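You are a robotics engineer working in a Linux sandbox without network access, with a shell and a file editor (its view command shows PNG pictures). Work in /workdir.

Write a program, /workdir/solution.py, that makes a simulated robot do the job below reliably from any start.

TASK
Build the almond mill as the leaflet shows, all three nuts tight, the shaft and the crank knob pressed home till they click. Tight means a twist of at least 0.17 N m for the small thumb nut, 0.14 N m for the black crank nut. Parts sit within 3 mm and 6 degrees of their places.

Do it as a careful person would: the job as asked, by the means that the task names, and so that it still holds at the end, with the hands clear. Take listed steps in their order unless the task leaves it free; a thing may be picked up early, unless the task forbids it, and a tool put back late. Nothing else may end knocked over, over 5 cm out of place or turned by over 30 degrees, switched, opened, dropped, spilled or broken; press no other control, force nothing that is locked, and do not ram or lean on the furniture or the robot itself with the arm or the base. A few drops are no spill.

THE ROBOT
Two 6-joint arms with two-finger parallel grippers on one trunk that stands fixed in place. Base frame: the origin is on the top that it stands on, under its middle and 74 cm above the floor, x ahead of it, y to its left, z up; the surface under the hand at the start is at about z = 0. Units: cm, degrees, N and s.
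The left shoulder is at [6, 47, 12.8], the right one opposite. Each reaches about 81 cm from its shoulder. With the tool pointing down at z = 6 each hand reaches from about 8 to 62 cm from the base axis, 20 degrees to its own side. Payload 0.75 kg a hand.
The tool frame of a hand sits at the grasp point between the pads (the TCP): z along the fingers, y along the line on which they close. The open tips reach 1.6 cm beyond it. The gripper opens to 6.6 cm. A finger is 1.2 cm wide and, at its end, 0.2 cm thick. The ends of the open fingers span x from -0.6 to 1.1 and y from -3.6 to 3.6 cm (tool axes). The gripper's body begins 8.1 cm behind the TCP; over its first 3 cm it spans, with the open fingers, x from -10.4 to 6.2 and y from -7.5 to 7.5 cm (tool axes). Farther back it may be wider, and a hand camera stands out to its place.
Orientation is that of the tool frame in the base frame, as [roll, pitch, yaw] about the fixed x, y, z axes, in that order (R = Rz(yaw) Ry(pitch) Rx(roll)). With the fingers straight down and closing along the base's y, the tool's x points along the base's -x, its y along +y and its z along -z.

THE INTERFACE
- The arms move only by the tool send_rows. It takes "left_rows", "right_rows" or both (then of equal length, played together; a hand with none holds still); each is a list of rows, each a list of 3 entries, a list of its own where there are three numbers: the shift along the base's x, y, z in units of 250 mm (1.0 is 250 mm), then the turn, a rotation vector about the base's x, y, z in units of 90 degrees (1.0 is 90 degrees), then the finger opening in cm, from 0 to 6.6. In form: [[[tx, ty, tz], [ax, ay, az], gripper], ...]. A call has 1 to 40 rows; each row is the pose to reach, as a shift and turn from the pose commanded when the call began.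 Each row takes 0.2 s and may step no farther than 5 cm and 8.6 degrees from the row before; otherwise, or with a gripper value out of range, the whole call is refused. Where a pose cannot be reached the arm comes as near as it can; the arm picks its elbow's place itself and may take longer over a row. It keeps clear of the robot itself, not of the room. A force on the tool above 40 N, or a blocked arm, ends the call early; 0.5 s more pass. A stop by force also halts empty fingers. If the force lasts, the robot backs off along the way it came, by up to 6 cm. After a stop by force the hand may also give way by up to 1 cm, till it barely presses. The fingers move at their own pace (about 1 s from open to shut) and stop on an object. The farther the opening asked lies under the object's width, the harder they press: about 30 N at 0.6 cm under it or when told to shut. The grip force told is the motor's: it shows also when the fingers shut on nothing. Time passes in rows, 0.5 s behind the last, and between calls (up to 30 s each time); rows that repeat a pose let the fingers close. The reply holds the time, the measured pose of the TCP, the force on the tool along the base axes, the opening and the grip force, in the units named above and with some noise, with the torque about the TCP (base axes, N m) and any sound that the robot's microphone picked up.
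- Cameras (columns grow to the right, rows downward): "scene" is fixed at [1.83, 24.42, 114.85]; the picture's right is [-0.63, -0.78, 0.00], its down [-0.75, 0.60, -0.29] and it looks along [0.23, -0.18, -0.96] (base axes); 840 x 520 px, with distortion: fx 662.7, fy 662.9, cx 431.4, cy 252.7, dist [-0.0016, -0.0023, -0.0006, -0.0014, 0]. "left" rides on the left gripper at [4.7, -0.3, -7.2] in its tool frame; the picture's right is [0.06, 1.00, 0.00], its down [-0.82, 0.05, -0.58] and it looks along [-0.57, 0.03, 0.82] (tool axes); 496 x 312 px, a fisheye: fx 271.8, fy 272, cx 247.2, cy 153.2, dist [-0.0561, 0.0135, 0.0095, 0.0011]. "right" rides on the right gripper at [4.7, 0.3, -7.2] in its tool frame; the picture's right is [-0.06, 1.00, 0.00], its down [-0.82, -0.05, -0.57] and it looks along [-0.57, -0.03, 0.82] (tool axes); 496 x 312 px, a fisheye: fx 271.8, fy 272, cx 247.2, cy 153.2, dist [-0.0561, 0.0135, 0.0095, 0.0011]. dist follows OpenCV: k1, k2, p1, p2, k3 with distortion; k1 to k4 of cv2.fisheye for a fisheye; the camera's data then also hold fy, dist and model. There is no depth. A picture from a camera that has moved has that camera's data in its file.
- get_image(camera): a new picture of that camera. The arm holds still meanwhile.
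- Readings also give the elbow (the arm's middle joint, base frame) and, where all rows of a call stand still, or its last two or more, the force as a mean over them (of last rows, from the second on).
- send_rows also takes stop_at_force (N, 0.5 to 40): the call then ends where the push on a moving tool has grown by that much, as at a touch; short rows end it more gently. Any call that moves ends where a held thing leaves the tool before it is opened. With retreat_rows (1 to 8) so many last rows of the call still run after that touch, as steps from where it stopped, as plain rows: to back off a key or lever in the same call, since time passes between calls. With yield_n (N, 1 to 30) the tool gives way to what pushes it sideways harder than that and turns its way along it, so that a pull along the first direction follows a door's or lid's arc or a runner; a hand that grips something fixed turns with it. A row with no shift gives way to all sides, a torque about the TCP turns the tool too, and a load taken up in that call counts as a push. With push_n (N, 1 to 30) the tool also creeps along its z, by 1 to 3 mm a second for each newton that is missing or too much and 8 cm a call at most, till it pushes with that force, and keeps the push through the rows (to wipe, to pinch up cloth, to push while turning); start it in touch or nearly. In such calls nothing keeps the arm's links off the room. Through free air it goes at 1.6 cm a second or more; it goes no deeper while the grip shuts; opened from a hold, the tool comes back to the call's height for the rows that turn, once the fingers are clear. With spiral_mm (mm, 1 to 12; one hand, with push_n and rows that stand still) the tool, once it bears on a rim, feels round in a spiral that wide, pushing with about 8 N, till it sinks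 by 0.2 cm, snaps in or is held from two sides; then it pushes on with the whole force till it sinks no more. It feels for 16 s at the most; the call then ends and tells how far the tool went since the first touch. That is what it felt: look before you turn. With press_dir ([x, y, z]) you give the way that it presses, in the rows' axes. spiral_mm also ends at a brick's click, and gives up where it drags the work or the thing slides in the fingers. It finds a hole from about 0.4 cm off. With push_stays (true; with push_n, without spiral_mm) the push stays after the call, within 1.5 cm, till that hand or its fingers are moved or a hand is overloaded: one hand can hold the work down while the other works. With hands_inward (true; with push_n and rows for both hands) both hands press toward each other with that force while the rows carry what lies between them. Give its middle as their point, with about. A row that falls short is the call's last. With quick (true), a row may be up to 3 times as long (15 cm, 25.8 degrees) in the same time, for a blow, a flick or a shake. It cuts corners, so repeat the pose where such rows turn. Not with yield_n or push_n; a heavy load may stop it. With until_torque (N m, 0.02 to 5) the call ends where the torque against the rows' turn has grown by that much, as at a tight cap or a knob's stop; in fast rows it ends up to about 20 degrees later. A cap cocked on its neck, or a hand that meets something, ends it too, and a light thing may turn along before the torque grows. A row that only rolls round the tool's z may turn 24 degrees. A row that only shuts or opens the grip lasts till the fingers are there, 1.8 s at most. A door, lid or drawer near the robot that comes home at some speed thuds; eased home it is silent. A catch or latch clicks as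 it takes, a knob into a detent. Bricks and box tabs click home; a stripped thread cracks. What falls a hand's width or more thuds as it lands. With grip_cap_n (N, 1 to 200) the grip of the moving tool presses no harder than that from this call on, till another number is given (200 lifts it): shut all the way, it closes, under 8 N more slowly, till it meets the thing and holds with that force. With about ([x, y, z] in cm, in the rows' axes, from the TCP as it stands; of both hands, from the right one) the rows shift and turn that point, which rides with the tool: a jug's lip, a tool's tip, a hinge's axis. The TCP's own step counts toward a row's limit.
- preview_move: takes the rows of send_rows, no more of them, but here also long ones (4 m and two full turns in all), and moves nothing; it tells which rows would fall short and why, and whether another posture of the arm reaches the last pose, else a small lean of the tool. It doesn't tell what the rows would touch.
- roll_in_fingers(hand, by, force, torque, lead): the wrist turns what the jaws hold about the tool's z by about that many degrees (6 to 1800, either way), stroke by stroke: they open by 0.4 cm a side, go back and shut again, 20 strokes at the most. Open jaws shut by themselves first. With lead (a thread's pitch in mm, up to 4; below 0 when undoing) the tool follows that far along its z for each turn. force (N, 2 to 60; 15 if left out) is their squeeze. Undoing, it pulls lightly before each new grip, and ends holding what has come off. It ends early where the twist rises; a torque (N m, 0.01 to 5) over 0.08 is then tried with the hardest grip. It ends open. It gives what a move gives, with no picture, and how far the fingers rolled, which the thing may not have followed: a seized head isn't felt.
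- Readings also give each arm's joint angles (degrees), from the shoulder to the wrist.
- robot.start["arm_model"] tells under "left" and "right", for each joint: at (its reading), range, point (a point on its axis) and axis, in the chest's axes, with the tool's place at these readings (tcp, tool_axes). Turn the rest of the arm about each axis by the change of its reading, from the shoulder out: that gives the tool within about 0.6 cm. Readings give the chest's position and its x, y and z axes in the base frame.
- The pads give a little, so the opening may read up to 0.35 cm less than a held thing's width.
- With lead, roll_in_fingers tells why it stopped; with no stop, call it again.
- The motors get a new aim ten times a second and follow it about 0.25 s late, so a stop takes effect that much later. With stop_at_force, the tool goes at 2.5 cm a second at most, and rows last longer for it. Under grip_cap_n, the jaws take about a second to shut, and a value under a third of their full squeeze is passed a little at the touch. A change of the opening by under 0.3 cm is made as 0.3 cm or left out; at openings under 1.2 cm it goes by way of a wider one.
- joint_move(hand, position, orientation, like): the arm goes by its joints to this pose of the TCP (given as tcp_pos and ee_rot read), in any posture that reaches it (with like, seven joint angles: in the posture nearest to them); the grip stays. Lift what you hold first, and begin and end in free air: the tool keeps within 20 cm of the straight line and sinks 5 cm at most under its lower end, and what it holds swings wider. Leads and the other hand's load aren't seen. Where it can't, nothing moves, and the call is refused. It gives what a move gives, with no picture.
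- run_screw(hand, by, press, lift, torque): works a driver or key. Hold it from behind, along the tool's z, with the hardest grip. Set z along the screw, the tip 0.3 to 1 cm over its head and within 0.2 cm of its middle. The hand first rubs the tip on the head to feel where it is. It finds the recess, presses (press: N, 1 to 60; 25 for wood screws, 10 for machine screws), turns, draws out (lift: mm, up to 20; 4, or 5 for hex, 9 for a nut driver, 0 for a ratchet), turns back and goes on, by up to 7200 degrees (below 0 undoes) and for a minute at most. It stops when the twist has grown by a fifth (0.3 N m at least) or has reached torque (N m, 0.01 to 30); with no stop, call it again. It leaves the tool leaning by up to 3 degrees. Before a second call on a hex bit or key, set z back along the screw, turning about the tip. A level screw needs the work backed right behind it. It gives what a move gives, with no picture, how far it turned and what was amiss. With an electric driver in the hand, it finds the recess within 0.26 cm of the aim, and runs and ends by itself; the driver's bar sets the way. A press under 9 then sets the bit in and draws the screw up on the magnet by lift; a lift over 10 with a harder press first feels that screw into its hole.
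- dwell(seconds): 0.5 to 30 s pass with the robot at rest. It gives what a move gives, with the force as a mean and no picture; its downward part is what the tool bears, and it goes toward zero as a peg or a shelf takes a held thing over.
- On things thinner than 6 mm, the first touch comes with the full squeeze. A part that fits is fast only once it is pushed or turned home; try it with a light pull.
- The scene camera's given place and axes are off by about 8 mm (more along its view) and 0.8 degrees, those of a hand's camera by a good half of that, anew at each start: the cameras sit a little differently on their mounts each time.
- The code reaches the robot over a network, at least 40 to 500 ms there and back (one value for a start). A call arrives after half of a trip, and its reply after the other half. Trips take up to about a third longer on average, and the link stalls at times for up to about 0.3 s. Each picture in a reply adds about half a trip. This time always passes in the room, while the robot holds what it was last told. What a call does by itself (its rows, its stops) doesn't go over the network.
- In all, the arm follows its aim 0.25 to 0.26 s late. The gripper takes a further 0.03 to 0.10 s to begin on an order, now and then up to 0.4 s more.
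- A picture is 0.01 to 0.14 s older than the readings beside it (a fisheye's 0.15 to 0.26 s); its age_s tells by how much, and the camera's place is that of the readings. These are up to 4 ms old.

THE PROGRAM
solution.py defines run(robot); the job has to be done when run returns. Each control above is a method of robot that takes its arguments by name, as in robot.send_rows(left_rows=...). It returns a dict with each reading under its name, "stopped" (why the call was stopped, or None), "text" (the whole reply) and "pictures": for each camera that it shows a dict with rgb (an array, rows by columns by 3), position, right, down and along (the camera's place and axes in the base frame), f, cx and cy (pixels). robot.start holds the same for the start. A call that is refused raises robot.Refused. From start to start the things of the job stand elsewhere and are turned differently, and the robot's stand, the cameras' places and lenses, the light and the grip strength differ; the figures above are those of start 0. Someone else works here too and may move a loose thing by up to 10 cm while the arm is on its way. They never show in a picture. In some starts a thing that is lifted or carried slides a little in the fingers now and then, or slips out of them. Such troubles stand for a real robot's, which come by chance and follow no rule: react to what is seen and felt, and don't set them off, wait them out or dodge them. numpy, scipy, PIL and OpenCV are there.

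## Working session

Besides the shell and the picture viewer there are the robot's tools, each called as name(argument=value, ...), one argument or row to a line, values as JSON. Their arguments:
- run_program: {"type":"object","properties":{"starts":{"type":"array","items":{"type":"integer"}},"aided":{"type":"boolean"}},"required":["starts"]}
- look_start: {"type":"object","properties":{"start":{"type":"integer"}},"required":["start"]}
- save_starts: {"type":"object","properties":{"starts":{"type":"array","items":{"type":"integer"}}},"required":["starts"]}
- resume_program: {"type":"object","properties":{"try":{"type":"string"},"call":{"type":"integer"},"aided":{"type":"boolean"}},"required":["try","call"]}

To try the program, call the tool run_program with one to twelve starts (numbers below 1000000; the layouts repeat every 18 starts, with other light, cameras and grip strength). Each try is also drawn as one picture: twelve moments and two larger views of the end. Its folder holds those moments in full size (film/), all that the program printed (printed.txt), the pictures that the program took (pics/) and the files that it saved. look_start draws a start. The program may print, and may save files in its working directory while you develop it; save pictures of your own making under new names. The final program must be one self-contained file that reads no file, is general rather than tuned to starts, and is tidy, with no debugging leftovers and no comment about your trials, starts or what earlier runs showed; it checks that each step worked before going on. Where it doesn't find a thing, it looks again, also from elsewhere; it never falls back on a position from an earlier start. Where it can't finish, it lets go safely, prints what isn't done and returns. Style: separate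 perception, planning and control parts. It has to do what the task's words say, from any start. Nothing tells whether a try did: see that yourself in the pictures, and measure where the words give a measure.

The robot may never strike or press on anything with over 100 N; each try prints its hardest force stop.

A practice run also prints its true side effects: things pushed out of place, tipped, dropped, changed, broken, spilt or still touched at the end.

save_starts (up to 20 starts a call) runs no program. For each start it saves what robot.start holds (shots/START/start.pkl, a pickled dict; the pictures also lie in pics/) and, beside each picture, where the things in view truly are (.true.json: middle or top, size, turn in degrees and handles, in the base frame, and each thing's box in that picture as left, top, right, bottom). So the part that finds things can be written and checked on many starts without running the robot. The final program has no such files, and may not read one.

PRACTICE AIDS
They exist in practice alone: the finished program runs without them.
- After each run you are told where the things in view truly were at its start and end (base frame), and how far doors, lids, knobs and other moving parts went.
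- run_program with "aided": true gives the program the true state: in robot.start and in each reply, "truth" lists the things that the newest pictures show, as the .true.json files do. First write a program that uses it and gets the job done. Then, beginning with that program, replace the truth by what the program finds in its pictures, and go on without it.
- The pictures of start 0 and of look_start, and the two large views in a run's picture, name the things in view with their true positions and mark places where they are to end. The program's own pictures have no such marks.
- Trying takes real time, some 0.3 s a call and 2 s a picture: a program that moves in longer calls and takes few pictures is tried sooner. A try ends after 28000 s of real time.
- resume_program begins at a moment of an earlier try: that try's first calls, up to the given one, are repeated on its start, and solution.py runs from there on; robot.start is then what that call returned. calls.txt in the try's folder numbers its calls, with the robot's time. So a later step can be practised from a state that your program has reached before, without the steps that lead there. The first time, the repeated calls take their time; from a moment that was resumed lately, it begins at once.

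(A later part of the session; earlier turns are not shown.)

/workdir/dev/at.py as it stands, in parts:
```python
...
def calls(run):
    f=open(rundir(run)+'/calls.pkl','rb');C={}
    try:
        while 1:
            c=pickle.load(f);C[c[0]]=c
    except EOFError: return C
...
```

```bash
cd /workdir/dev; head -c 29000 src/50_job.py
```

```text
# ======================================================================================
# THE JOB
# ======================================================================================

# Tool poses whose pictures cover the table and, between them, turn every joint.
SURVEY = {
    "left": [(33, 20, 30, 70, 20, 0), (16, 23, 29, 50, 40, 20), (16, 14, 21, 10, 10, -10),
             (23, 7, 26, 0, 40, -10), (38, 4, 23, -50, -10, 10), (42, 37, 25, 30, 20, -20),
             (26, 40, 28, 10, 20, -20), (32, 41, 26, -110, 30, -10), (39, 36, 29, -180, 40, -30),
             (34, 11, 30, 170, 30, 0)],
    "right": [(37, -11, 30, 170, 20, -10), (38, -22, 25, -180, 40, 20), (22, -23, 25, 90, 30, -10),
              (23, 3, 20, 40, -20, 0), (19, -26, 22, 0, 40, 10), (36, -23, 29, -30, 20, 20),
              (44, -19, 27, -50, 10, 20), (19, -12, 22, -90, 20, -30)]}
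LARGE = [BASE, DECK, DRAWER, FULL_RACK, HOPPER]
SMALL = [FULL_HOLDER, PEG, THUMB_NUT, THUMB_NUT, CONE, RING, WORM, BRIDGE, BUSH, CRANK, SPACER,
         CRANK_NUT, KNOB]
LOOKALIKES = [{THUMB_NUT, BUSH}, {CONE, CRANK_NUT}]
SURE = 0.5
# Where to try a part that does not go in at once, in cm: a spiral like a sunflower's.
SPOTS = np.array([np.sqrt(count) * turn_z(137.5 * count)[:3, 0] for count in range(9)])


class Scout:
    """Finds the things on the table, and finds them again when they are not where they were."""

    def __init__(self, hands, things):
        self.hands, self.things = hands, things
        self.screens = []

    def survey(self):
        arms = self.hands.arms
        self.things[:] = [Thing(MAST, shift())]
        self.things += [Thing(STAND, shift(*arm.kinematics.shoulder[:2])) for arm in arms.values()]
        views = {hand: [self.hands.travel(hand, station(*pose)).look() for pose in SURVEY[hand]]
                 for hand in HANDS}
        calibrator = Calibrator({hand: arm.calibration for hand, arm in arms.items()}, views)
        self.screens = find_leaflet(calibrator.feature_points())
        self.things += self.screens
        table = TableMap(calibrator.views, self.screens)
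        found = recognise(table, LARGE, self.things)
        found += recognise(table, SMALL, self.things + found)
        calibrator.level(found)
        self.things += [Thing(kind, thing.pose @ place) for thing in found
                        for kind, place in CONTENTS.get(thing.kind, [(thing.kind, shift())])]
        self.hands.planner.clutter = Clutter(calibrator.views, self.things)
        for hand, arm in arms.items(): log('cal', hand, arm.calibration.joints, arm.calibration.mount)  #D
        for thing in self.things: log('thing', thing.kind.name, show(thing.kind, thing.pose))  #D
        log('MISSING', [k.name for k in LARGE + SMALL if not any(t.kind is k for t in found)], len(found))  #D

    def look_at(self, points, distance):
        """A view of each point, all by the same hand but from different sides."""
        hands, views = HANDS, []
        for point in points:
            def sameness(tool):
                way = unit(apply(tool, self.hands.arms[FITTER].kinematics.camera) - point)
                return sum(2 * max(0, 0.8 - norm(way - unit(view.eye - point))) for view in views)

            hand, tool = self.hands.planner.vantage(hands, point, distance, sameness)
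            if hand is not None:
                hands = [hand]
                views.append(self.hands.travel(hand, tool).look())
        return views

    def examine(self, guess):
        """Looks from near by at a part's middle and ends; gives a score and the thing as it lies."""
        shape = guess.kind.shape
        sizes = shape.high - shape.low
        points = [apply(guess.pose, shape.middle + (share * sizes[0], 0, 0)) for share in (0, -0.35, 0.35)]
        self.things.append(guess)
        try:
            views = self.look_at(points, 3.5 + np.median(sizes))
        finally:
            self.things.remove(guess)
        score, thing = identify(views, guess, self.things) if views else (0, guess)
        failures = sum(flat_distance(tool, thing.pose) < 1 + thing.kind.shape.radius
                       for tool in self.hands.planner.failures)
        return score - 0.06 * max(0, failures - 1), thing

    def guesses(self, kind, x, y):
        """What may be a part of the kind, as seen from high above a place; the likeliest first."""
        views = self.look_at([(x, y, 0)] * 2, 22)
        if not views:
            return []
        table = TableMap(views, self.screens, ((x - 20, x + 20), (y - 20, y + 20)))
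        known = [thing for thing in self.things if (kind, thing.kind) != (PANEL, RACK)]
        found = [(score - 0.3 * self.hands.planner.clutter(thing.pose[None, :3, 3])[0], thing)
                 for attitude in attitudes(kind) for score, thing in sightings(table, attitude, 3, known)]
        log('GUESSES', kind.name, x, y, *['%.2f %s' % (s, t.middle[:2]) for s, t in sorted(found, key=first, reverse=True)[:4]], truth(kind, shift(x, y)))  #D
        return [thing for score, thing in sorted(found, key=first, reverse=True)[:4] if score > SURE]

    def seek(self, kind, last=None, places=()):
        """Looks for a part where it last was, then round some places, then over the whole table."""
        sweep = [(x, y) for y in (42, 22, 0, -22) for x in (12, 32, 52)]
        if last:
            self.things.remove(last)
            sweep.sort(key=lambda place: norm(last.middle[:2] - place))
        rounds = (self.guesses(kind, *place) for place in [*places, *sweep])
        best, tried = (0, last), []
        try:
            for count, guesses in enumerate(itertools.chain([[last] if last else []], rounds)):
                enough = SURE - 0.05 - 0.04 * min(count, 2)
                for guess in guesses:
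                    if best[0] < enough and all(norm(guess.middle - point) > 1 for point in tried):
                        tried.append(guess.middle)
                        best = max(best, self.examine(guess), key=first)
                if best[0] >= enough:
                    last = best[1]
                    return last
            raise GiveUp(f"the {kind.name} cannot be found")
        finally:
            self.things += [last] if last else []


class Handler:
    """Picks things up, watches them in the fingers, and puts them down."""

    def __init__(self, hands, things):
        self.hands, self.planner, self.things = hands, hands.planner, things
        self.hold, self.origin, self.lost = None, None, {}

    def others(self, thing):
        return bodies_near(self.things, thing.pose, thing)

    def doubt(self, thing, place):
        """Notes that a loose thing has to be looked for round a place."""
        if not thing.fitted:
            self.lost[thing] = place[:2, 3]

    def lose(self, thing, reason="is not where it should be"):
        self.doubt(thing, thing.pose)
        raise Setback(f"the {thing.kind.name} {reason}")

    def measure(self, views, thing, within, lift):
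        """Finds a thing near its last place; the shaft is told best by the holder it stands in."""
        shape, inside = thing.kind.shape, np.eye(4)
        others = self.others(thing)
        if thing.kind is SHAFT and thing.pose[2, 3] < 1:
            shape, inside = FULL_HOLDER.shape, dict(CONTENTS[FULL_HOLDER])[SHAFT]
            others = [body for body in others if body[0] is not HOLDER.shape]
        fit = locate(views, shape, thing.pose @ inverse(inside), within,
                     5 * within * bool(thing.kind.period), others, lift=lift)
        log('SEEN', thing.kind.name, len(views), 'sup %.2f' % fit.support, fit.count, (fit.pose @ inside - thing.pose)[:3, 3], show(thing.kind, fit.pose @ inside), truth(thing.kind, fit.pose)); mark(views[-1], thing.kind, fit.pose @ inside)  #D
        if fit.support < (SURE - 0.1 if flat_distance(fit.pose, thing.pose) > 0.3 else SURE / 2):
            self.lose(thing)
        thing.pose = fit.pose @ inside
        return fit

    def check_kind(self, views, thing, support):
        """Puts right two parts that were taken for each other from afar."""
        for rival in [other for other in self.things if not other.fitted
                      and {other.kind, thing.kind} in LOOKALIKES][:1]:
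            fit = locate(views, rival.kind.shape, thing.pose, 0.3, 0, self.others(thing), lift=0.005)
            log('RIVAL', rival.kind.name, '%.2f' % fit.support)  #D
            if fit.support > support + 0.08:
                thing.kind, rival.kind = rival.kind, thing.kind
                raise Setback(f"the {thing.kind.name} was taken for the {rival.kind.name}")

    def reach(self, choice, pose, height=0.0):
        """Brings the open fingers round a thing, as the choice says."""
        tool = pose @ choice.stance
        arm = self.hands.travel(choice.hand, self.planner.overview(choice.hand, tool, [0]))
        arm.ordered_opening = choice.grip.opening
        rises = [rise for rise in (arm.tool[2, 3] - tool[2, 3] - 1, height + 2) if rise >= height + 2]
        arm.follow([self.planner.within_reach(arm.hand, raised(tool, rise)) for rise in rises], pace=2)
        plunge = Plunge(arm, inverse(choice.stance), pose)
        plunge.approach(height, wary=True)
        return plunge

    def pick(self, thing, choice, rise=3.5):
        self.planner.failures.append(choice.tool)
        if thing.kind.righted:
            self.doubt(thing, thing.pose)
        thing.pose = choice.tool @ inverse(choice.stance)
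        arm = self.hands.travel(choice.hand, self.planner.overview(choice.hand, choice.tool))
        views = [arm.look()]
        self.measure(views, thing, 1.2, lift=0.003)
        plunge = self.reach(choice, thing.pose, 0.45)
        views.append(arm.look())
        self.check_kind(views, thing, self.measure(views, thing, 0.3, lift=0.3).support)
        plunge.goal = thing.pose
        plunge.grasp(choice.grip.width)
        arm.stay(1, touching=True)
        view = arm.look()
        fit = self.in_fingers(view, thing, choice.grip)
        log('GRIPPED', thing.kind.name, 'w', arm.opening, 'sup %.2f' % fit.support, fit.count, 'tilt %.1f' % tilt_of(fit.pose), 'moved', view.tool[:3, :3].T @ (fit.pose - thing.pose)[:3, 3], 'd', (inverse(view.tool) @ fit.pose - inverse(choice.stance))[:3, 3]); mark(view, thing.kind, fit.pose)  #D
        if fit.support < SURE / 3 or not -0.45 < arm.opening - choice.grip.width < 0.3:
            self.lose(thing)
        self.planner.failures.clear()
        self.lost.pop(thing, None)
        thing.pose = fit.pose
        self.origin = copy(thing)
        self.hold = Hold(arm, thing, choice.grip, inverse(view.tool) @ fit.pose)
        Plunge(arm, self.hold.pose, thing.pose).go(rise)
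        self.hold.regard_as(choice.into)

    def in_fingers(self, view, thing, grip):
        """Finds a thing that the shutting fingers may have pushed along the table."""
        pads, others = shift(*grip.point) @ turn_z(grip.yaw), self.others(thing)
        _, pushed = search([view], thing.kind.shape, [thing.pose], offsets_within(0.04, 0.4, 0.4), others)[0]
        near, far = (refine([view], thing.kind.shape, pose, (across, 1, 0.001, 0.05, 0.05, 3), others, pads, reach)
                     for pose, across, reach in ((thing.pose, 0.004, 6), (pushed, 0.05, 4)))
        return far if far.support > near.support + 0.15 and not thing.kind.rest else near

    def check_hold(self):
        """Looks at what the fingers hold, and allows for its having slid or swung."""
        hold = self.hold
        view, shape = hold.arm.look(), hold.thing.kind.shape
        others = bodies_near(self.things, view.tool, hold.thing)
        down = -view.tool[2, :3]
        pads = shift(*PAD) @ turn_y(heading((down[2], down[0])))
        slides = np.outer(np.arange(-0.4, min(shape.height, 2.5), 0.04), down)
        swings = [pads @ turn_y(angle) @ inverse(pads) @ hold.pose for angle in range(-20, 21)]
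        guesses = [hold.pose] + [search([view], shape, poses, offsets, others, carried=True)[0][1]
                                 for poses, offsets in (([hold.pose], slides), (swings, np.zeros((1, 3))))]
        fits = [refine([view], shape, guess, (0.002, 0.01, slide, 0.05, swing, 0.1), others,
                       inverse(guess) @ pads, carried=True)
                for guess, slide, swing in zip(guesses, (0.005, 0.1, 0.002), (0.03, 0.03, 2))]
        far = norm((fits[1].pose - hold.pose)[:3, 3]) > 0.3
        doubts = (0, 0.05 if far else 0.15, 0.07 if max(shape.radius, shape.height / 2) > 3 else 0.15)
        fit = fits[np.argmax([fit.support - doubt for fit, doubt in zip(fits, doubts)])]
        log('HELD', hold.thing.kind.name, 'w', hold.arm.opening, 'sup', np.array([f.support for f in fits]), 'took', [f is fit for f in fits].index(True), 'same', (fits[0].pose - hold.pose)[:3, 3], 'slid %.2f' % (fits[1].pose - hold.pose)[2, 3], 'swung %.1f' % rotation_between(hold.pose, fits[2].pose)[1], show(hold.thing.kind, view.tool @ fit.pose), truth(hold.thing.kind, view.tool @ fit.pose)); mark(view, hold.thing.kind, view.tool @ fit.pose)  #D
        if fit.support > SURE - 0.2:
            hold.pose = fit.pose

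    def release(self, pose, rise=2.5):
        hold, self.hold = self.hold, None
        hold.thing.pose = pose
        hold.arm.play([hold.arm.angles], touching=True)
        hold.arm.set_opening(hold.grip.width + 0.9)
        if rise:
            Plunge(hold.arm, inverse(hold.arm.tool) @ pose, pose).go(rise)

    def set_down(self, spot):
        """Stands the held thing on the table, or in the rest that it was taken from."""
        hold = self.hold
        arm, thing = hold.arm, hold.thing
        _, tool = self.planner.best_turn(arm.hand, thing.kind, spot, inverse(hold.pose),
                                         hold.grip.width + 0.8, 2, [thing])
        spot, entry = tool @ hold.pose, thing.kind.rest
        self.hands.travel(arm.hand, raised(tool, entry + 2.5), hold)
        self.check_hold()
        plunge = Plunge(arm, hold.pose, spot, entry)
        plunge.approach(entry + 0.4)
        for aside in SPOTS[1:]:
            plunge.sink(-1, 1.5, 0.4)
            if plunge.height < 0.4 or not entry:
                break
            plunge.back_off(0.07 * aside)
        self.release(spot, 2 + thing.kind.shape.height / 2)

    def let_go(self):
        """Puts back what is held unless it is in its seat, and takes the hands clear."""
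        if hold := self.hold:
            if not hold.gone and not hold.thing.fitted:
                with suppress(Setback):
                    hold.regard_as(self.origin.kind)
                    self.set_down(self.origin.pose)
            self.hold = None
            self.doubt(hold.thing, hold.arm.tool)
        for arm in [self.hands.arms[hand] for hand in self.hands.away]:
            with suppress(Setback):
                arm.set_opening(arm.opening + 1.2)
            with suppress(Setback):
                arm.move(self.planner.within_reach(arm.hand, raised(arm.tool, 4)))
                arm.anchor()


class Mill:
    """The parts that are put together, and where they stand."""

    def __init__(self, scout):
        self.scout, self.hands, self.things = scout, scout.hands, scout.things
        self.parts = {}

    def seat(self, step):
        return self.parts[step.guide].pose @ step.seat

    def inspect(self, tool, hold=None):
        """Looks at the mill from above a tool pose, from two sides, and measures it anew."""
        overview = self.hands.planner.overview
        views = [self.hands.travel(FITTER, pose, hold).look()
                 for pose in (overview(FITTER, tool, [0]), overview(FITTER, tool))]
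        frame = self.parts.get(DECK, self.parts[BASE])
        others = bodies_near(self.things, frame.pose, frame)
        for within, turn in ((0.5, 2), (2, 10)):
            fit = locate(views, *frame.body, within, turn, others, lift=0.3, lean=0.1)
            log('TRACK', frame.kind.name, 'sup %.2f' % fit.support, fit.count, (fit.pose - frame.pose)[:3, 3], rotation_between(frame.pose, fit.pose), show(frame.kind, fit.pose), truth(frame.kind)); [mark(view, frame.kind, fit.pose) for view in views]  #D
            if fit.support > SURE:
                self.shift_by(fit.pose @ inverse(frame.pose))
                break
        if fit.support < SURE - 0.12 and fit.count > 150:
            if hold is None:
                self.find_again(frame)
            raise Setback("the mill is not where it stood")
        return views

    def find_again(self, frame):
        """Looks for all that is built as for one thing."""
        base, built = self.parts[BASE].pose, [thing for thing in self.things if thing.fitted]
        shape = Shape(*(Moved(solid, inverse(base) @ thing.pose)
                        for thing in built for solid in thing.kind.shape.solids))
        whole = Thing(Kind("mill", frame.kind.look, shape, 360), base)
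        loose = [thing for thing in self.things if not thing.fitted]
        self.things[:] = loose + [whole]
        try:
            found = self.scout.seek(whole.kind, whole, [base[:2, 3]])
        finally:
            self.things[:] = loose + built
        self.shift_by(found.pose @ inverse(base))

    def shift_by(self, motion):
        for thing in self.things:
            if thing.fitted:
                thing.pose = motion @ thing.pose

    def sight(self, step, views):
        """A step's seat, measured on its guide where that stands out from the frame."""
        guide = self.parts[step.guide]
        others = bodies_near(self.things, guide.pose, guide)
        if step.guide is CRANK:
            fit = locate(views, *guide.body, 0.1, 25, others, lift=0.05, lean=1)
        elif step.guide is SHAFT:
            fit = refine(views, *guide.body, (0.01, 0.01, 0.01, 0, 0, 0), others, reach=3)
        else:
            return self.seat(step)
        log('MOUTH', 'sup %.2f' % fit.support, fit.count, (fit.pose - guide.pose)[:3, 3], rotation_between(guide.pose, fit.pose)); [mark(view, guide.kind, fit.pose) for view in views]  #D
        return (fit.pose if fit.support > SURE - 0.1 else guide.pose) @ step.seat

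    def crank_turn(self, views):
        """By how many degrees the crank is turned from where the leaflet shows it."""
        goal, shape = self.seat(CRANK_STEP), CRANK_WITH_KNOB if KNOB in self.parts else CRANK.shape
        others = [thing.body for thing in self.things if thing.fitted and thing.kind not in (CRANK, KNOB)]
        turns = [goal @ turn_z(yaw) @ turn_y(CRANK_DROOP) for yaw in np.arange(-100, 40, 1.5)]
        _, pose = search(views, shape, turns, offsets_within(0.06, 0.06, 0.06), others, doubt=60)[0]
        fit = refine(views, shape, pose, (0.03, 0.03, 0.05, 1, 1, 3), others)
        log('CRANK', 'sup %.2f' % fit.support, fit.count, 'astray %.1f' % yaw_of(inverse(goal) @ fit.pose), 'goal %.1f' % yaw_of(goal), truth(CRANK), truth(BASE)); [mark(view, CRANK, fit.pose) for view in views]  #D
        if fit.support < SURE - 0.15:
            raise Setback("the crank is not seen on the shaft")
        return yaw_of(inverse(goal) @ fit.pose)


class Builder:
    """Takes the steps of the leaflet one by one, and checks each."""

    def __init__(self, robot):
        self.link, self.things, self.done = Link(robot), [], []
        self.hands = Hands(self.link, self.things)
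        self.planner = self.hands.planner
        self.scout = Scout(self.hands, self.things)
        self.handler = Handler(self.hands, self.things)
        self.mill = Mill(self.scout)
        self.mounted = {}

    def build(self):
        self.persist(self.scout.survey)
        self.persist(self.study_base)
        self.persist(self.draw_near)
        with suppress(GiveUp):
            self.persist(self.make_room)
        self.go_on()

    def go_on(self):
        for step in LEAFLET[len(self.done):]:
            checkpoint(self)  #D
            self.take(step)
            self.done.append(step)

    def persist(self, action, *arguments):
        """Tries an action anew after each setback, a few times."""
        for _ in range(8):
            try:
                self.find_lost()
                return action(*arguments)
            except Setback as setback:
                log('SETBACK', setback)  #D
                reason = str(setback)
                self.planner.nearest += isinstance(setback, FellShort)
                self.handler.let_go()
        raise GiveUp(reason)

    def find_lost(self):
        for thing, place in list(self.handler.lost.items()):
            self.scout.seek(thing.kind.standing, thing, [place])
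            del self.handler.lost[thing]

    def take(self, step):
        heard = len(self.link.replies)
        self.persist(self.place, step)
        thing, choice, turn = self.mounted[step]
        if step.drops_in:
            self.persist(self.confirm, thing, step, choice, turn)
        self.mill.parts[step.kind] = thing
        if step.thrust and not self.link.clicked_since(heard):
            self.persist(self.press_home, thing, step)
        if step.pinch and not self.link.clicked_since(heard):
            self.persist(self.pinch_home, thing, step)
        if step.torque:
            self.persist(self.tighten, thing, step)
        if CRANK_NUT in self.mill.parts:
            self.persist(self.turn_crank_back)

    def loose(self, kind):
        things = [thing for thing in self.things if thing.kind.standing is kind and not thing.fitted]
        return things or [self.scout.seek(kind)]

    def study_base(self):
        """Measures the base from near, where its grooves tell its back from its front."""
        base = self.mill.parts.get(BASE) or self.loose(BASE)[0]
        views = self.scout.look_at([apply(base.pose, (0, 0, 5))] * 2, 13)
        if not views:
            self.handler.lose(base, "cannot be seen from near")
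        fits = [locate(views, BASE.shape, base.pose @ turn_z(yaw), 1.5, 12, self.handler.others(base), 0.1)
                for yaw in (0, 180)]
        fit = max(fits, key=lambda fit: fit.support)
        log('BASE', [round(f.support, 3) for f in fits], show(BASE, fit.pose), truth(BASE)); [mark(view, BASE, fit.pose) for view in views]  #D
        self.mill.parts.clear()
        base.fitted = False
        if fit.support < SURE:
            self.handler.lose(base)
        base.pose, base.fitted, self.mill.parts[BASE] = fit.pose, True, base

    def draw_near(self):
        """Slides the base a little toward the fitting arm, if a stud is at the end of its reach."""
        base = self.mill.parts[BASE]
        post, slide = self.planner.slide(base)
        if post is not None:
            choice = self.planner.transfer(FITTER, post, slide @ post.pose, 5)
            log('===== DRAW', slide[:3, 3], choice.cost)  #D
            arm = self.handler.reach(choice, choice.tool @ inverse(choice.stance)).arm
            arm.set_opening(0, grip_cap_n=200)
            arm.home_in(slide @ choice.tool, within=0.6, pace=0.4)
            arm.play([arm.angles] * 2, touching=True)
            base.pose = shift(*(arm.tool - choice.tool)[:2, 3]) @ base.pose
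            self.handler.let_go()
            self.study_base()

    def make_room(self):
        """Moves aside the parts that lie so near the base that the mill would come in the way."""
        for thing in self.planner.hemmed_in(self.mill.parts[BASE]):
            choice, spot = self.planner.staging(thing)
            log('===== ROOM', thing.kind.name, choice.hand, 'cost %.1f' % choice.cost, 'tilt', choice.tilt, 'spot', spot[:2, 3])  #D
            self.relay(thing, choice, spot)

    def place(self, step):
        """Brings a part to its seat, by way of places between if it has to be righted or passed on."""
        for _ in range(9):
            if step in self.mounted:
                return
            (choice, spot), thing = min(
                ((self.planner.delivery(thing, self.mill.seat(step), step.rise + 2.5), thing)
                 for thing in self.loose(step.kind)),
                key=lambda plan: plan[0][0].cost + 5 * (plan[1].kind is not step.kind))
            log('=====', step.kind.name, 'att %.0f>%.0f' % (tilt_of(thing.kind.lie), tilt_of((choice.into or thing.kind).lie)), choice.hand, 'cost %.1f' % choice.cost, 'tilt', choice.tilt, 'spot', spot is not None and spot[:2, 3])  #D
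            if choice.cost > HOPELESS:
                self.handler.lose(thing, "cannot be got at")
            if spot is None:
                self.mount(thing, choice, step)
            else:
                self.relay(thing, choice, spot)
        raise Setback(f"the {step.kind.name} could not be brought within reach")

    def relay(self, thing, choice, spot):
        """Takes a part to another place on the table; one that had fallen may roll or fall again."""
        fallen = thing.kind.righted
        self.handler.pick(thing, choice)
        self.handler.set_down(spot)
        if fallen:
            self.scout.seek(thing.kind.standing, thing, [spot[:2, 3]])

    def mount(self, thing, choice, step):
        _, tool = self.planner.best_turn(FITTER, step.kind, self.mill.seat(step), choice.placing,
                                         choice.grip.width + 0.8, step.rise + 2.5, [thing])
        turn = inverse(self.mill.seat(step)) @ tool @ inverse(choice.placing)
        lookout = raised(tool, max(0, step.rise - 1.5))
        goal = self.mill.sight(step, self.mill.inspect(lookout)) @ turn
        self.handler.pick(thing, choice)
        for spots in (0.06 * SPOTS, -0.08 * SPOTS[1:], 0.12 * SPOTS):
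            if self.insert(step, goal, spots):
                break
            goal = self.mill.sight(step, self.mill.inspect(lookout, self.handler.hold)) @ turn
        else:
            raise Setback(f"the {step.kind.name} does not go in")
        thing.pose, thing.fitted, self.mounted[step] = self.mill.seat(step), True, (thing, choice, turn)
        if step.thrust:
            press(self.handler.hold.arm)
        self.handler.release(thing.pose, 0 if step.torque else 2.5)

    def insert(self, step, goal, spots):
        """Feels the held part into its place; tells whether it got there."""
        hold, large = self.handler.hold, step.kind.shape.radius > 3
        self.hands.travel(FITTER, raised(goal @ inverse(hold.pose), step.rise + 2.5), hold)
        self.handler.check_hold()
        plunge = Plunge(hold.arm, hold.pose, goal, step.entry)
        plunge.aside = spots[0]
        entry = step.entry
        if entry - step.stop < 0.3:
            entry = plunge.feel_rim()
        else:
            plunge.approach(entry + 0.35)
        seated = step.stop + entry - step.entry
        for spot in spots[1:]:
            entered = plunge.tap(entry, 0.3 if large else 0.45) or plunge.height < seated
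            log('TAP', entered, 'h %.2f' % (plunge.height - step.entry), plunge.offset[:3], 'bear %.1f' % plunge.bearing)  #D
            if not entered:
                plunge.back_off(spot)
                if step.kind is SHAFT:
                    self.handler.check_hold()
                    plunge.held = hold.pose
            elif large and self.hangs(plunge) or not plunge.settle(seated, step.leeway):
                mark(hold.arm.look(), step.kind, hold.arm.tool @ hold.pose); log('STUCK', plunge.offset, truth(step.kind, goal))  #D
                break
            else:
                log('BOTTOM', plunge.offset)  #D
                return True
        plunge.go(step.rise + 1.5)
        return False

    def hangs(self, plunge):
        """Tells whether a part has caught by a corner, and swings on though it is shaken."""
        swing = 0.0
        for size in (1, 1.5):
            self.handler.check_hold()
            swing, before = norm(rotation_between(plunge.held, self.handler.hold.pose)), swing
            if swing < before + 1:
                return False
            log('CAUGHT', swing)  #D
            plunge.jiggle(size, 0.15)
            plunge.sink(plunge.height - 0.3, 2.5, 0.3)
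        self.handler.check_hold()
        return norm(rotation_between(plunge.held, self.handler.hold.pose)) > 4

    def confirm(self, thing, step, choice, turn):
        """Looks whether a part sits as it should, and if not sets it right."""
        for tries_left in (2, 1, 0):
            views = self.mill.inspect(self.mill.seat(step) @ turn @ choice.stance)
            goal = self.mill.seat(step) @ turn
            fit = locate(views, thing.kind.shape, goal, 0.5, 4 * bool(thing.kind.period),
                         self.handler.others(thing), lift=0.3, lean=1)
            miss = inverse(goal) @ fit.pose
            log('PLACED', thing.kind.name, 'sup %.2f' % fit.support, fit.count, miss[:3, 3], rotation_between(goal, fit.pose), show(thing.kind, goal), truth(thing.kind, fit.pose)); [mark(view, thing.kind, fit.pose) for view in views]  #D
            astray = norm(miss[:2, 3]) > step.leeway or miss[2, 3] > 0.4 or abs(yaw_of(miss)) > 3
            if fit.support < SURE or not astray or not tries_left:
                break
            self.handler.pick(thing, replace(
```

```bash
cd /workdir/dev; tail -c +29001 src/50_job.py; cat src/18_leaflet.py
```

```text
choice, tool=fit.pose @ choice.stance), rise=0.8)
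            hold = self.handler.hold
            Plunge(hold.arm, hold.pose, goal).settle(0.4, step.leeway)
            self.handler.release(self.mill.seat(step))

    def press_home(self, thing, step):
        """Bears on the top of a part that has not clicked, with the fingers setting it upright."""
        kind = replace(thing.kind, grips=(step.thrust,))
        choice = self.planner.transfer(FITTER, Thing(kind, thing.pose), thing.pose, 3)
        views = self.mill.inspect(choice.tool)
        goal = self.mill.sight(step, views)
        leans = [goal @ turn_z(way) @ turn_x(lean) for way in range(0, 360, 10) for lean in (0, 3, 6)]
        _, pose = search(views, kind.shape, leans, np.zeros((1, 3)), self.handler.others(thing))[0]
        log('LEAN', _, rotation_between(goal, pose), truth(SHAFT)); [mark(view, SHAFT, pose) for view in views]  #D
        goal, choice = goal @ turn_z(yaw_of(inverse(goal) @ pose)), replace(choice, tilt=0)
        _, tool = self.planner.best_turn(FITTER, replace(kind, period=180), goal, choice.stance,
                                         choice.grip.opening, 3)
        plunge = self.handler.reach(choice, tool @ inverse(choice.stance), 0.8)
        plunge.arm.set_opening(0, grip_cap_n=10)
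        plunge.sink(-0.3, 6)
        clicked = press(plunge.arm, 34)
        log('PRESS', clicked, plunge.offset)  #D
        self.handler.let_go()
        if not clicked:
            raise Setback(f"the {thing.kind.name} does not click home")

    def pinch_home(self, thing, step):
        """Squeezes a part onto its guide from above and below, so that the mill takes no load."""
        choice = self.planner.pinch(thing, step.pinch, self.mill.parts[step.guide])
        if not np.isfinite(choice.cost):
            raise GiveUp(f"no hand gets round the {thing.kind.name}")
        log('===== PINCH', choice.hand, choice.cost, choice.grip, self.planner.kinematics[choice.hand].solve(choice.tool))  #D
        arm = self.hands.travel(choice.hand, choice.tool @ shift(z=-STANDOFF))
        views, pose, others = [], thing.pose, self.handler.others(thing)
        for back, within in ((STANDOFF / 2, 1.2), (0, 0.3)):
            views.append(arm.look())
            _, pose = search(views, thing.kind.shape, [pose], offsets_within(0.08, *[within] * 3), others)[0]
            fit = refine(views, thing.kind.shape, pose, (0.3, 0.3, 0.3, 1, 1, 0), others)
            log('SIDE', 'sup %.2f' % fit.support, fit.count, (fit.pose - thing.pose)[:3, 3], rotation_between(thing.pose, fit.pose)); mark(views[-1], thing.kind, fit.pose)  #D
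            if fit.support < SURE - 0.1:
                raise Setback(f"the {thing.kind.name} is not seen on the {step.guide.name}")
            pose = make_pose(fit.pose[:3, 3], pose[:3, :3])
            arm.home_in(pose @ choice.stance @ shift(z=-back), within=0.25)
        clicked = squeeze(arm)
        arm.move(arm.tool @ shift(z=-STANDOFF), pace=0.8, touching=True)
        if not clicked:
            raise Setback(f"the {thing.kind.name} does not click home")

    def turn_crank_back(self):
        """Turns the crank to where the leaflet shows it, as its nut drags it round."""
        crank = self.mill.parts[CRANK]
        for _ in range(3):
            goal = self.mill.seat(CRANK_STEP)
            choice = self.planner.transfer(FITTER, Thing(FITTED_CRANK, goal), goal, 5)
            astray = self.mill.crank_turn(self.mill.inspect(choice.tool))
            if abs(astray) < 1.2:
                return
            goal = self.mill.seat(CRANK_STEP)
            crank.pose = goal @ turn_z(astray)
            arm = self.handler.reach(choice, crank.pose).arm
            arm.set_opening(0, grip_cap_n=20)
            arm.follow([goal @ turn_z(yaw) @ choice.stance for yaw in np.linspace(astray, 0, 12)],
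                       pace=0.3, swing=3, rest=4, touching=True)
            arm.set_opening(choice.grip.opening)
            crank.pose = goal
            Plunge(arm, inverse(arm.tool) @ goal, goal).go(5)

    def tighten(self, thing, step):
        grip, arm = thing.kind.grips[0], self.hands.arms[FITTER]
        if norm(apply(arm.tool, PAD) - apply(thing.pose, grip.point)) > 1.5:
            self.mill.inspect(thing.pose @ turn_z(yaw_of(inverse(thing.pose) @ arm.tool @ DOWN)) @ grip.tool(0))
            _, tool = self.planner.best_turn(FITTER, thing.kind, thing.pose, grip.tool(0), grip.opening, 1)
            self.handler.reach(Choice(0, FITTER, grip, 0, tool), tool @ inverse(grip.tool(0)), 0.3)
        tool = raised(thing.pose @ grip.tool(0), 0.2)
        if tilt_of(arm.tool @ DOWN) > 3:
            arm.move(thing.pose @ turn_z(yaw_of(inverse(thing.pose) @ arm.tool @ DOWN)) @ raised(grip.tool(0), 0.4))
        twists = self.planner.twist_range(FITTER, tool, grip.opening)
        tight = Spanner(arm, tool, grip.width, twists).screw(step)
        log('SCREW', tight, twists)  #D
        if not tight:
            raise Setback(f"the {thing.kind.name} does not get tight")
        Plunge(arm, inverse(arm.tool) @ thing.pose, thing.pose).go(2.5)


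def run(robot):
    builder = Builder(robot)
    try:
        resume(builder) or builder.build()
        log('END')  #D
    except GiveUp as reason:
        log('GIVEUP', reason)  #D
        left = ", ".join(step.kind.name for step in LEAFLET[len(builder.done):])
        print(f"Stopped: {reason}. Not done: {left}.")
    for hand in HANDS:
        with suppress(Setback):
            builder.hands.rest(hand)
@dataclass(frozen=True, eq=False)
class Step:
    """One step of the leaflet: a part, the part that guides it, and its seat in that one's axes.

    entry: the height above the seat at which the close fit begins.
    rise: the height above the seat at which the part is clear of the mill.
    leeway: how far from its seat the part may be left.
    stop: the height above the seat from which on the part is caught, and may be let go.
    thrust: how the hand bears on the top of a part that has to click home.
    pinch: how the fingers squeeze a part and its guide till it clicks home.
    torque: the twist that makes a nut tight, in N m.
    creep: the degrees by which a nut's thread turns along with it in each second of twisting.
    """

    kind: Kind
    guide: Kind
    seat: np.ndarray
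    entry: float
    rise: float
    leeway: float = 0.35
    stop: float = 0.4
    thrust: Grip = None
    pinch: Grip = None
    torque: float = 0.0
    creep: float = 0.0

    @property
    def drops_in(self):
        return not (self.thrust or self.pinch or self.torque)


def _on_shaft(kind, height, **finish):
    entry = SHAFT.shape.height - height
    return Step(kind, SHAFT, shift(z=height), entry, entry, **finish)


# Degrees by which the crank hangs down in the play that its nut leaves.
CRANK_DROOP = 2
CRANK_STEP = _on_shaft(CRANK, 8.14)
LEAFLET = [
    Step(PANEL, BASE, upright((0, 5.3, 1.6)), 4.9, 5.0),
    Step(PANEL, BASE, upright((5.3, 0, 1.6), 90), 4.9, 5.0),
    Step(PANEL, BASE, upright((-5.3, 0, 1.6), 90), 4.9, 5.0),
    Step(DRAWER, BASE, shift(0, -0.75, 1.6), 5.0, 5.0, leeway=0.12),
    Step(DECK, BASE, shift(z=6.6), 2.4, 2.4),
    Step(THUMB_NUT, DECK, shift(5.5, 5.5, 1.0), 1.25, 1.25, stop=0.85, torque=0.17),
    Step(THUMB_NUT, DECK, shift(-5.5, -5.5, 1.0), 1.25, 1.25, stop=0.85, torque=0.17),
    Step(SHAFT, DECK, shift(z=0.45), 1.15, 2.0, stop=0.75, thrust=Grip((0, 0, 2.4), 0.8, spare=3.2)),
    _on_shaft(CONE, 1.2),
    Step(RING, DECK, shift(z=1.0), 1.2, 10.9, stop=0.72),
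    _on_shaft(WORM, 3.25),
    Step(HOPPER, DECK, shift(z=2.2), 1.0, 9.7),
    Step(BRIDGE, SHAFT, shift(z=6.07), 4.85, 5.4, leeway=0.09),
    _on_shaft(BUSH, 6.64),
    CRANK_STEP,
    _on_shaft(SPACER, 9.34),
    _on_shaft(CRANK_NUT, 10.14, stop=0.98, torque=0.14, creep=5),
    Step(KNOB, CRANK, shift(6.95, 0, 0.7), 1.55, 1.55, stop=0.65, pinch=Grip((0, 0, 1.6), 4.4)),
]
```

```bash
cd /workdir/dev; for s in 86 87 88 89 90 91 92 93 94 95; do echo "== $s"; grep -a -B1 'SCREW' ../runs/041_start$s/log.txt | grep -a tighten | sed -E 's/.*(Tz [0-9.-]+).*/\1/' | tr '\n' ' '; echo; python3 - <<E
import pickle
c=pickle.load(open('../runs/041_start$s/calls.pkl','rb'))
out=[]
for i,x in enumerate(c):
    t=None
    for y in (x if isinstance(x,(tuple,list)) else [x]):
        if isinstance(y,dict) and 'text' in y: t=y['text']
    if t:
        for l in t.splitlines():
            if l.startswith('heard'): out.append('%d:%s'%(i,l[6:50]))
print(out)
E
grep -a 'CRANK' ../runs/041_start$s/log.txt | tail -1 | cut -c1-80; done; head -5 ../runs/041_start86/calls.txt | cut -c1-200; grep -c . ../runs/041_start89/calls.txt; grep -i 'left the' ../runs/041_start89/calls.txt | cut -c1-200
```

```text
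== 86

[]
[1290] CRANK sup 0.75 563 astray 0.2 goal -94.3 None None
== 87

[]
[1538] CRANK sup 0.75 591 astray -0.1 goal -90.0 None None
== 88

[]
[1475] CRANK sup 0.79 542 astray -0.9 goal -89.9 None None
== 89

[]
[1490] CRANK sup 0.77 565 astray -0.6 goal -2.3 None None
== 90

[]
[1469] CRANK sup 0.73 567 astray -0.6 goal -80.7 None None
== 91

[]
[1272] CRANK sup 0.73 559 astray 0.1 goal -73.6 None None
== 92

[]
[1349] CRANK sup 0.77 568 astray 0.3 goal -89.5 None None
== 93

[]
[1433] CRANK sup 0.79 522 astray -0.9 goal -162.7 None None
== 94

[]
[1412] CRANK sup 0.82 608 astray -0.4 goal -88.5 None None
== 95

[]
[1481] CRANK sup 0.82 585 astray 1.2 goal -95.3 None None
1 2.8 s send_rows
2 6.8 s send_rows
3 8.0 s joint_move
4 8.4 s get_image
5 11.8 s send_rows
1491
```

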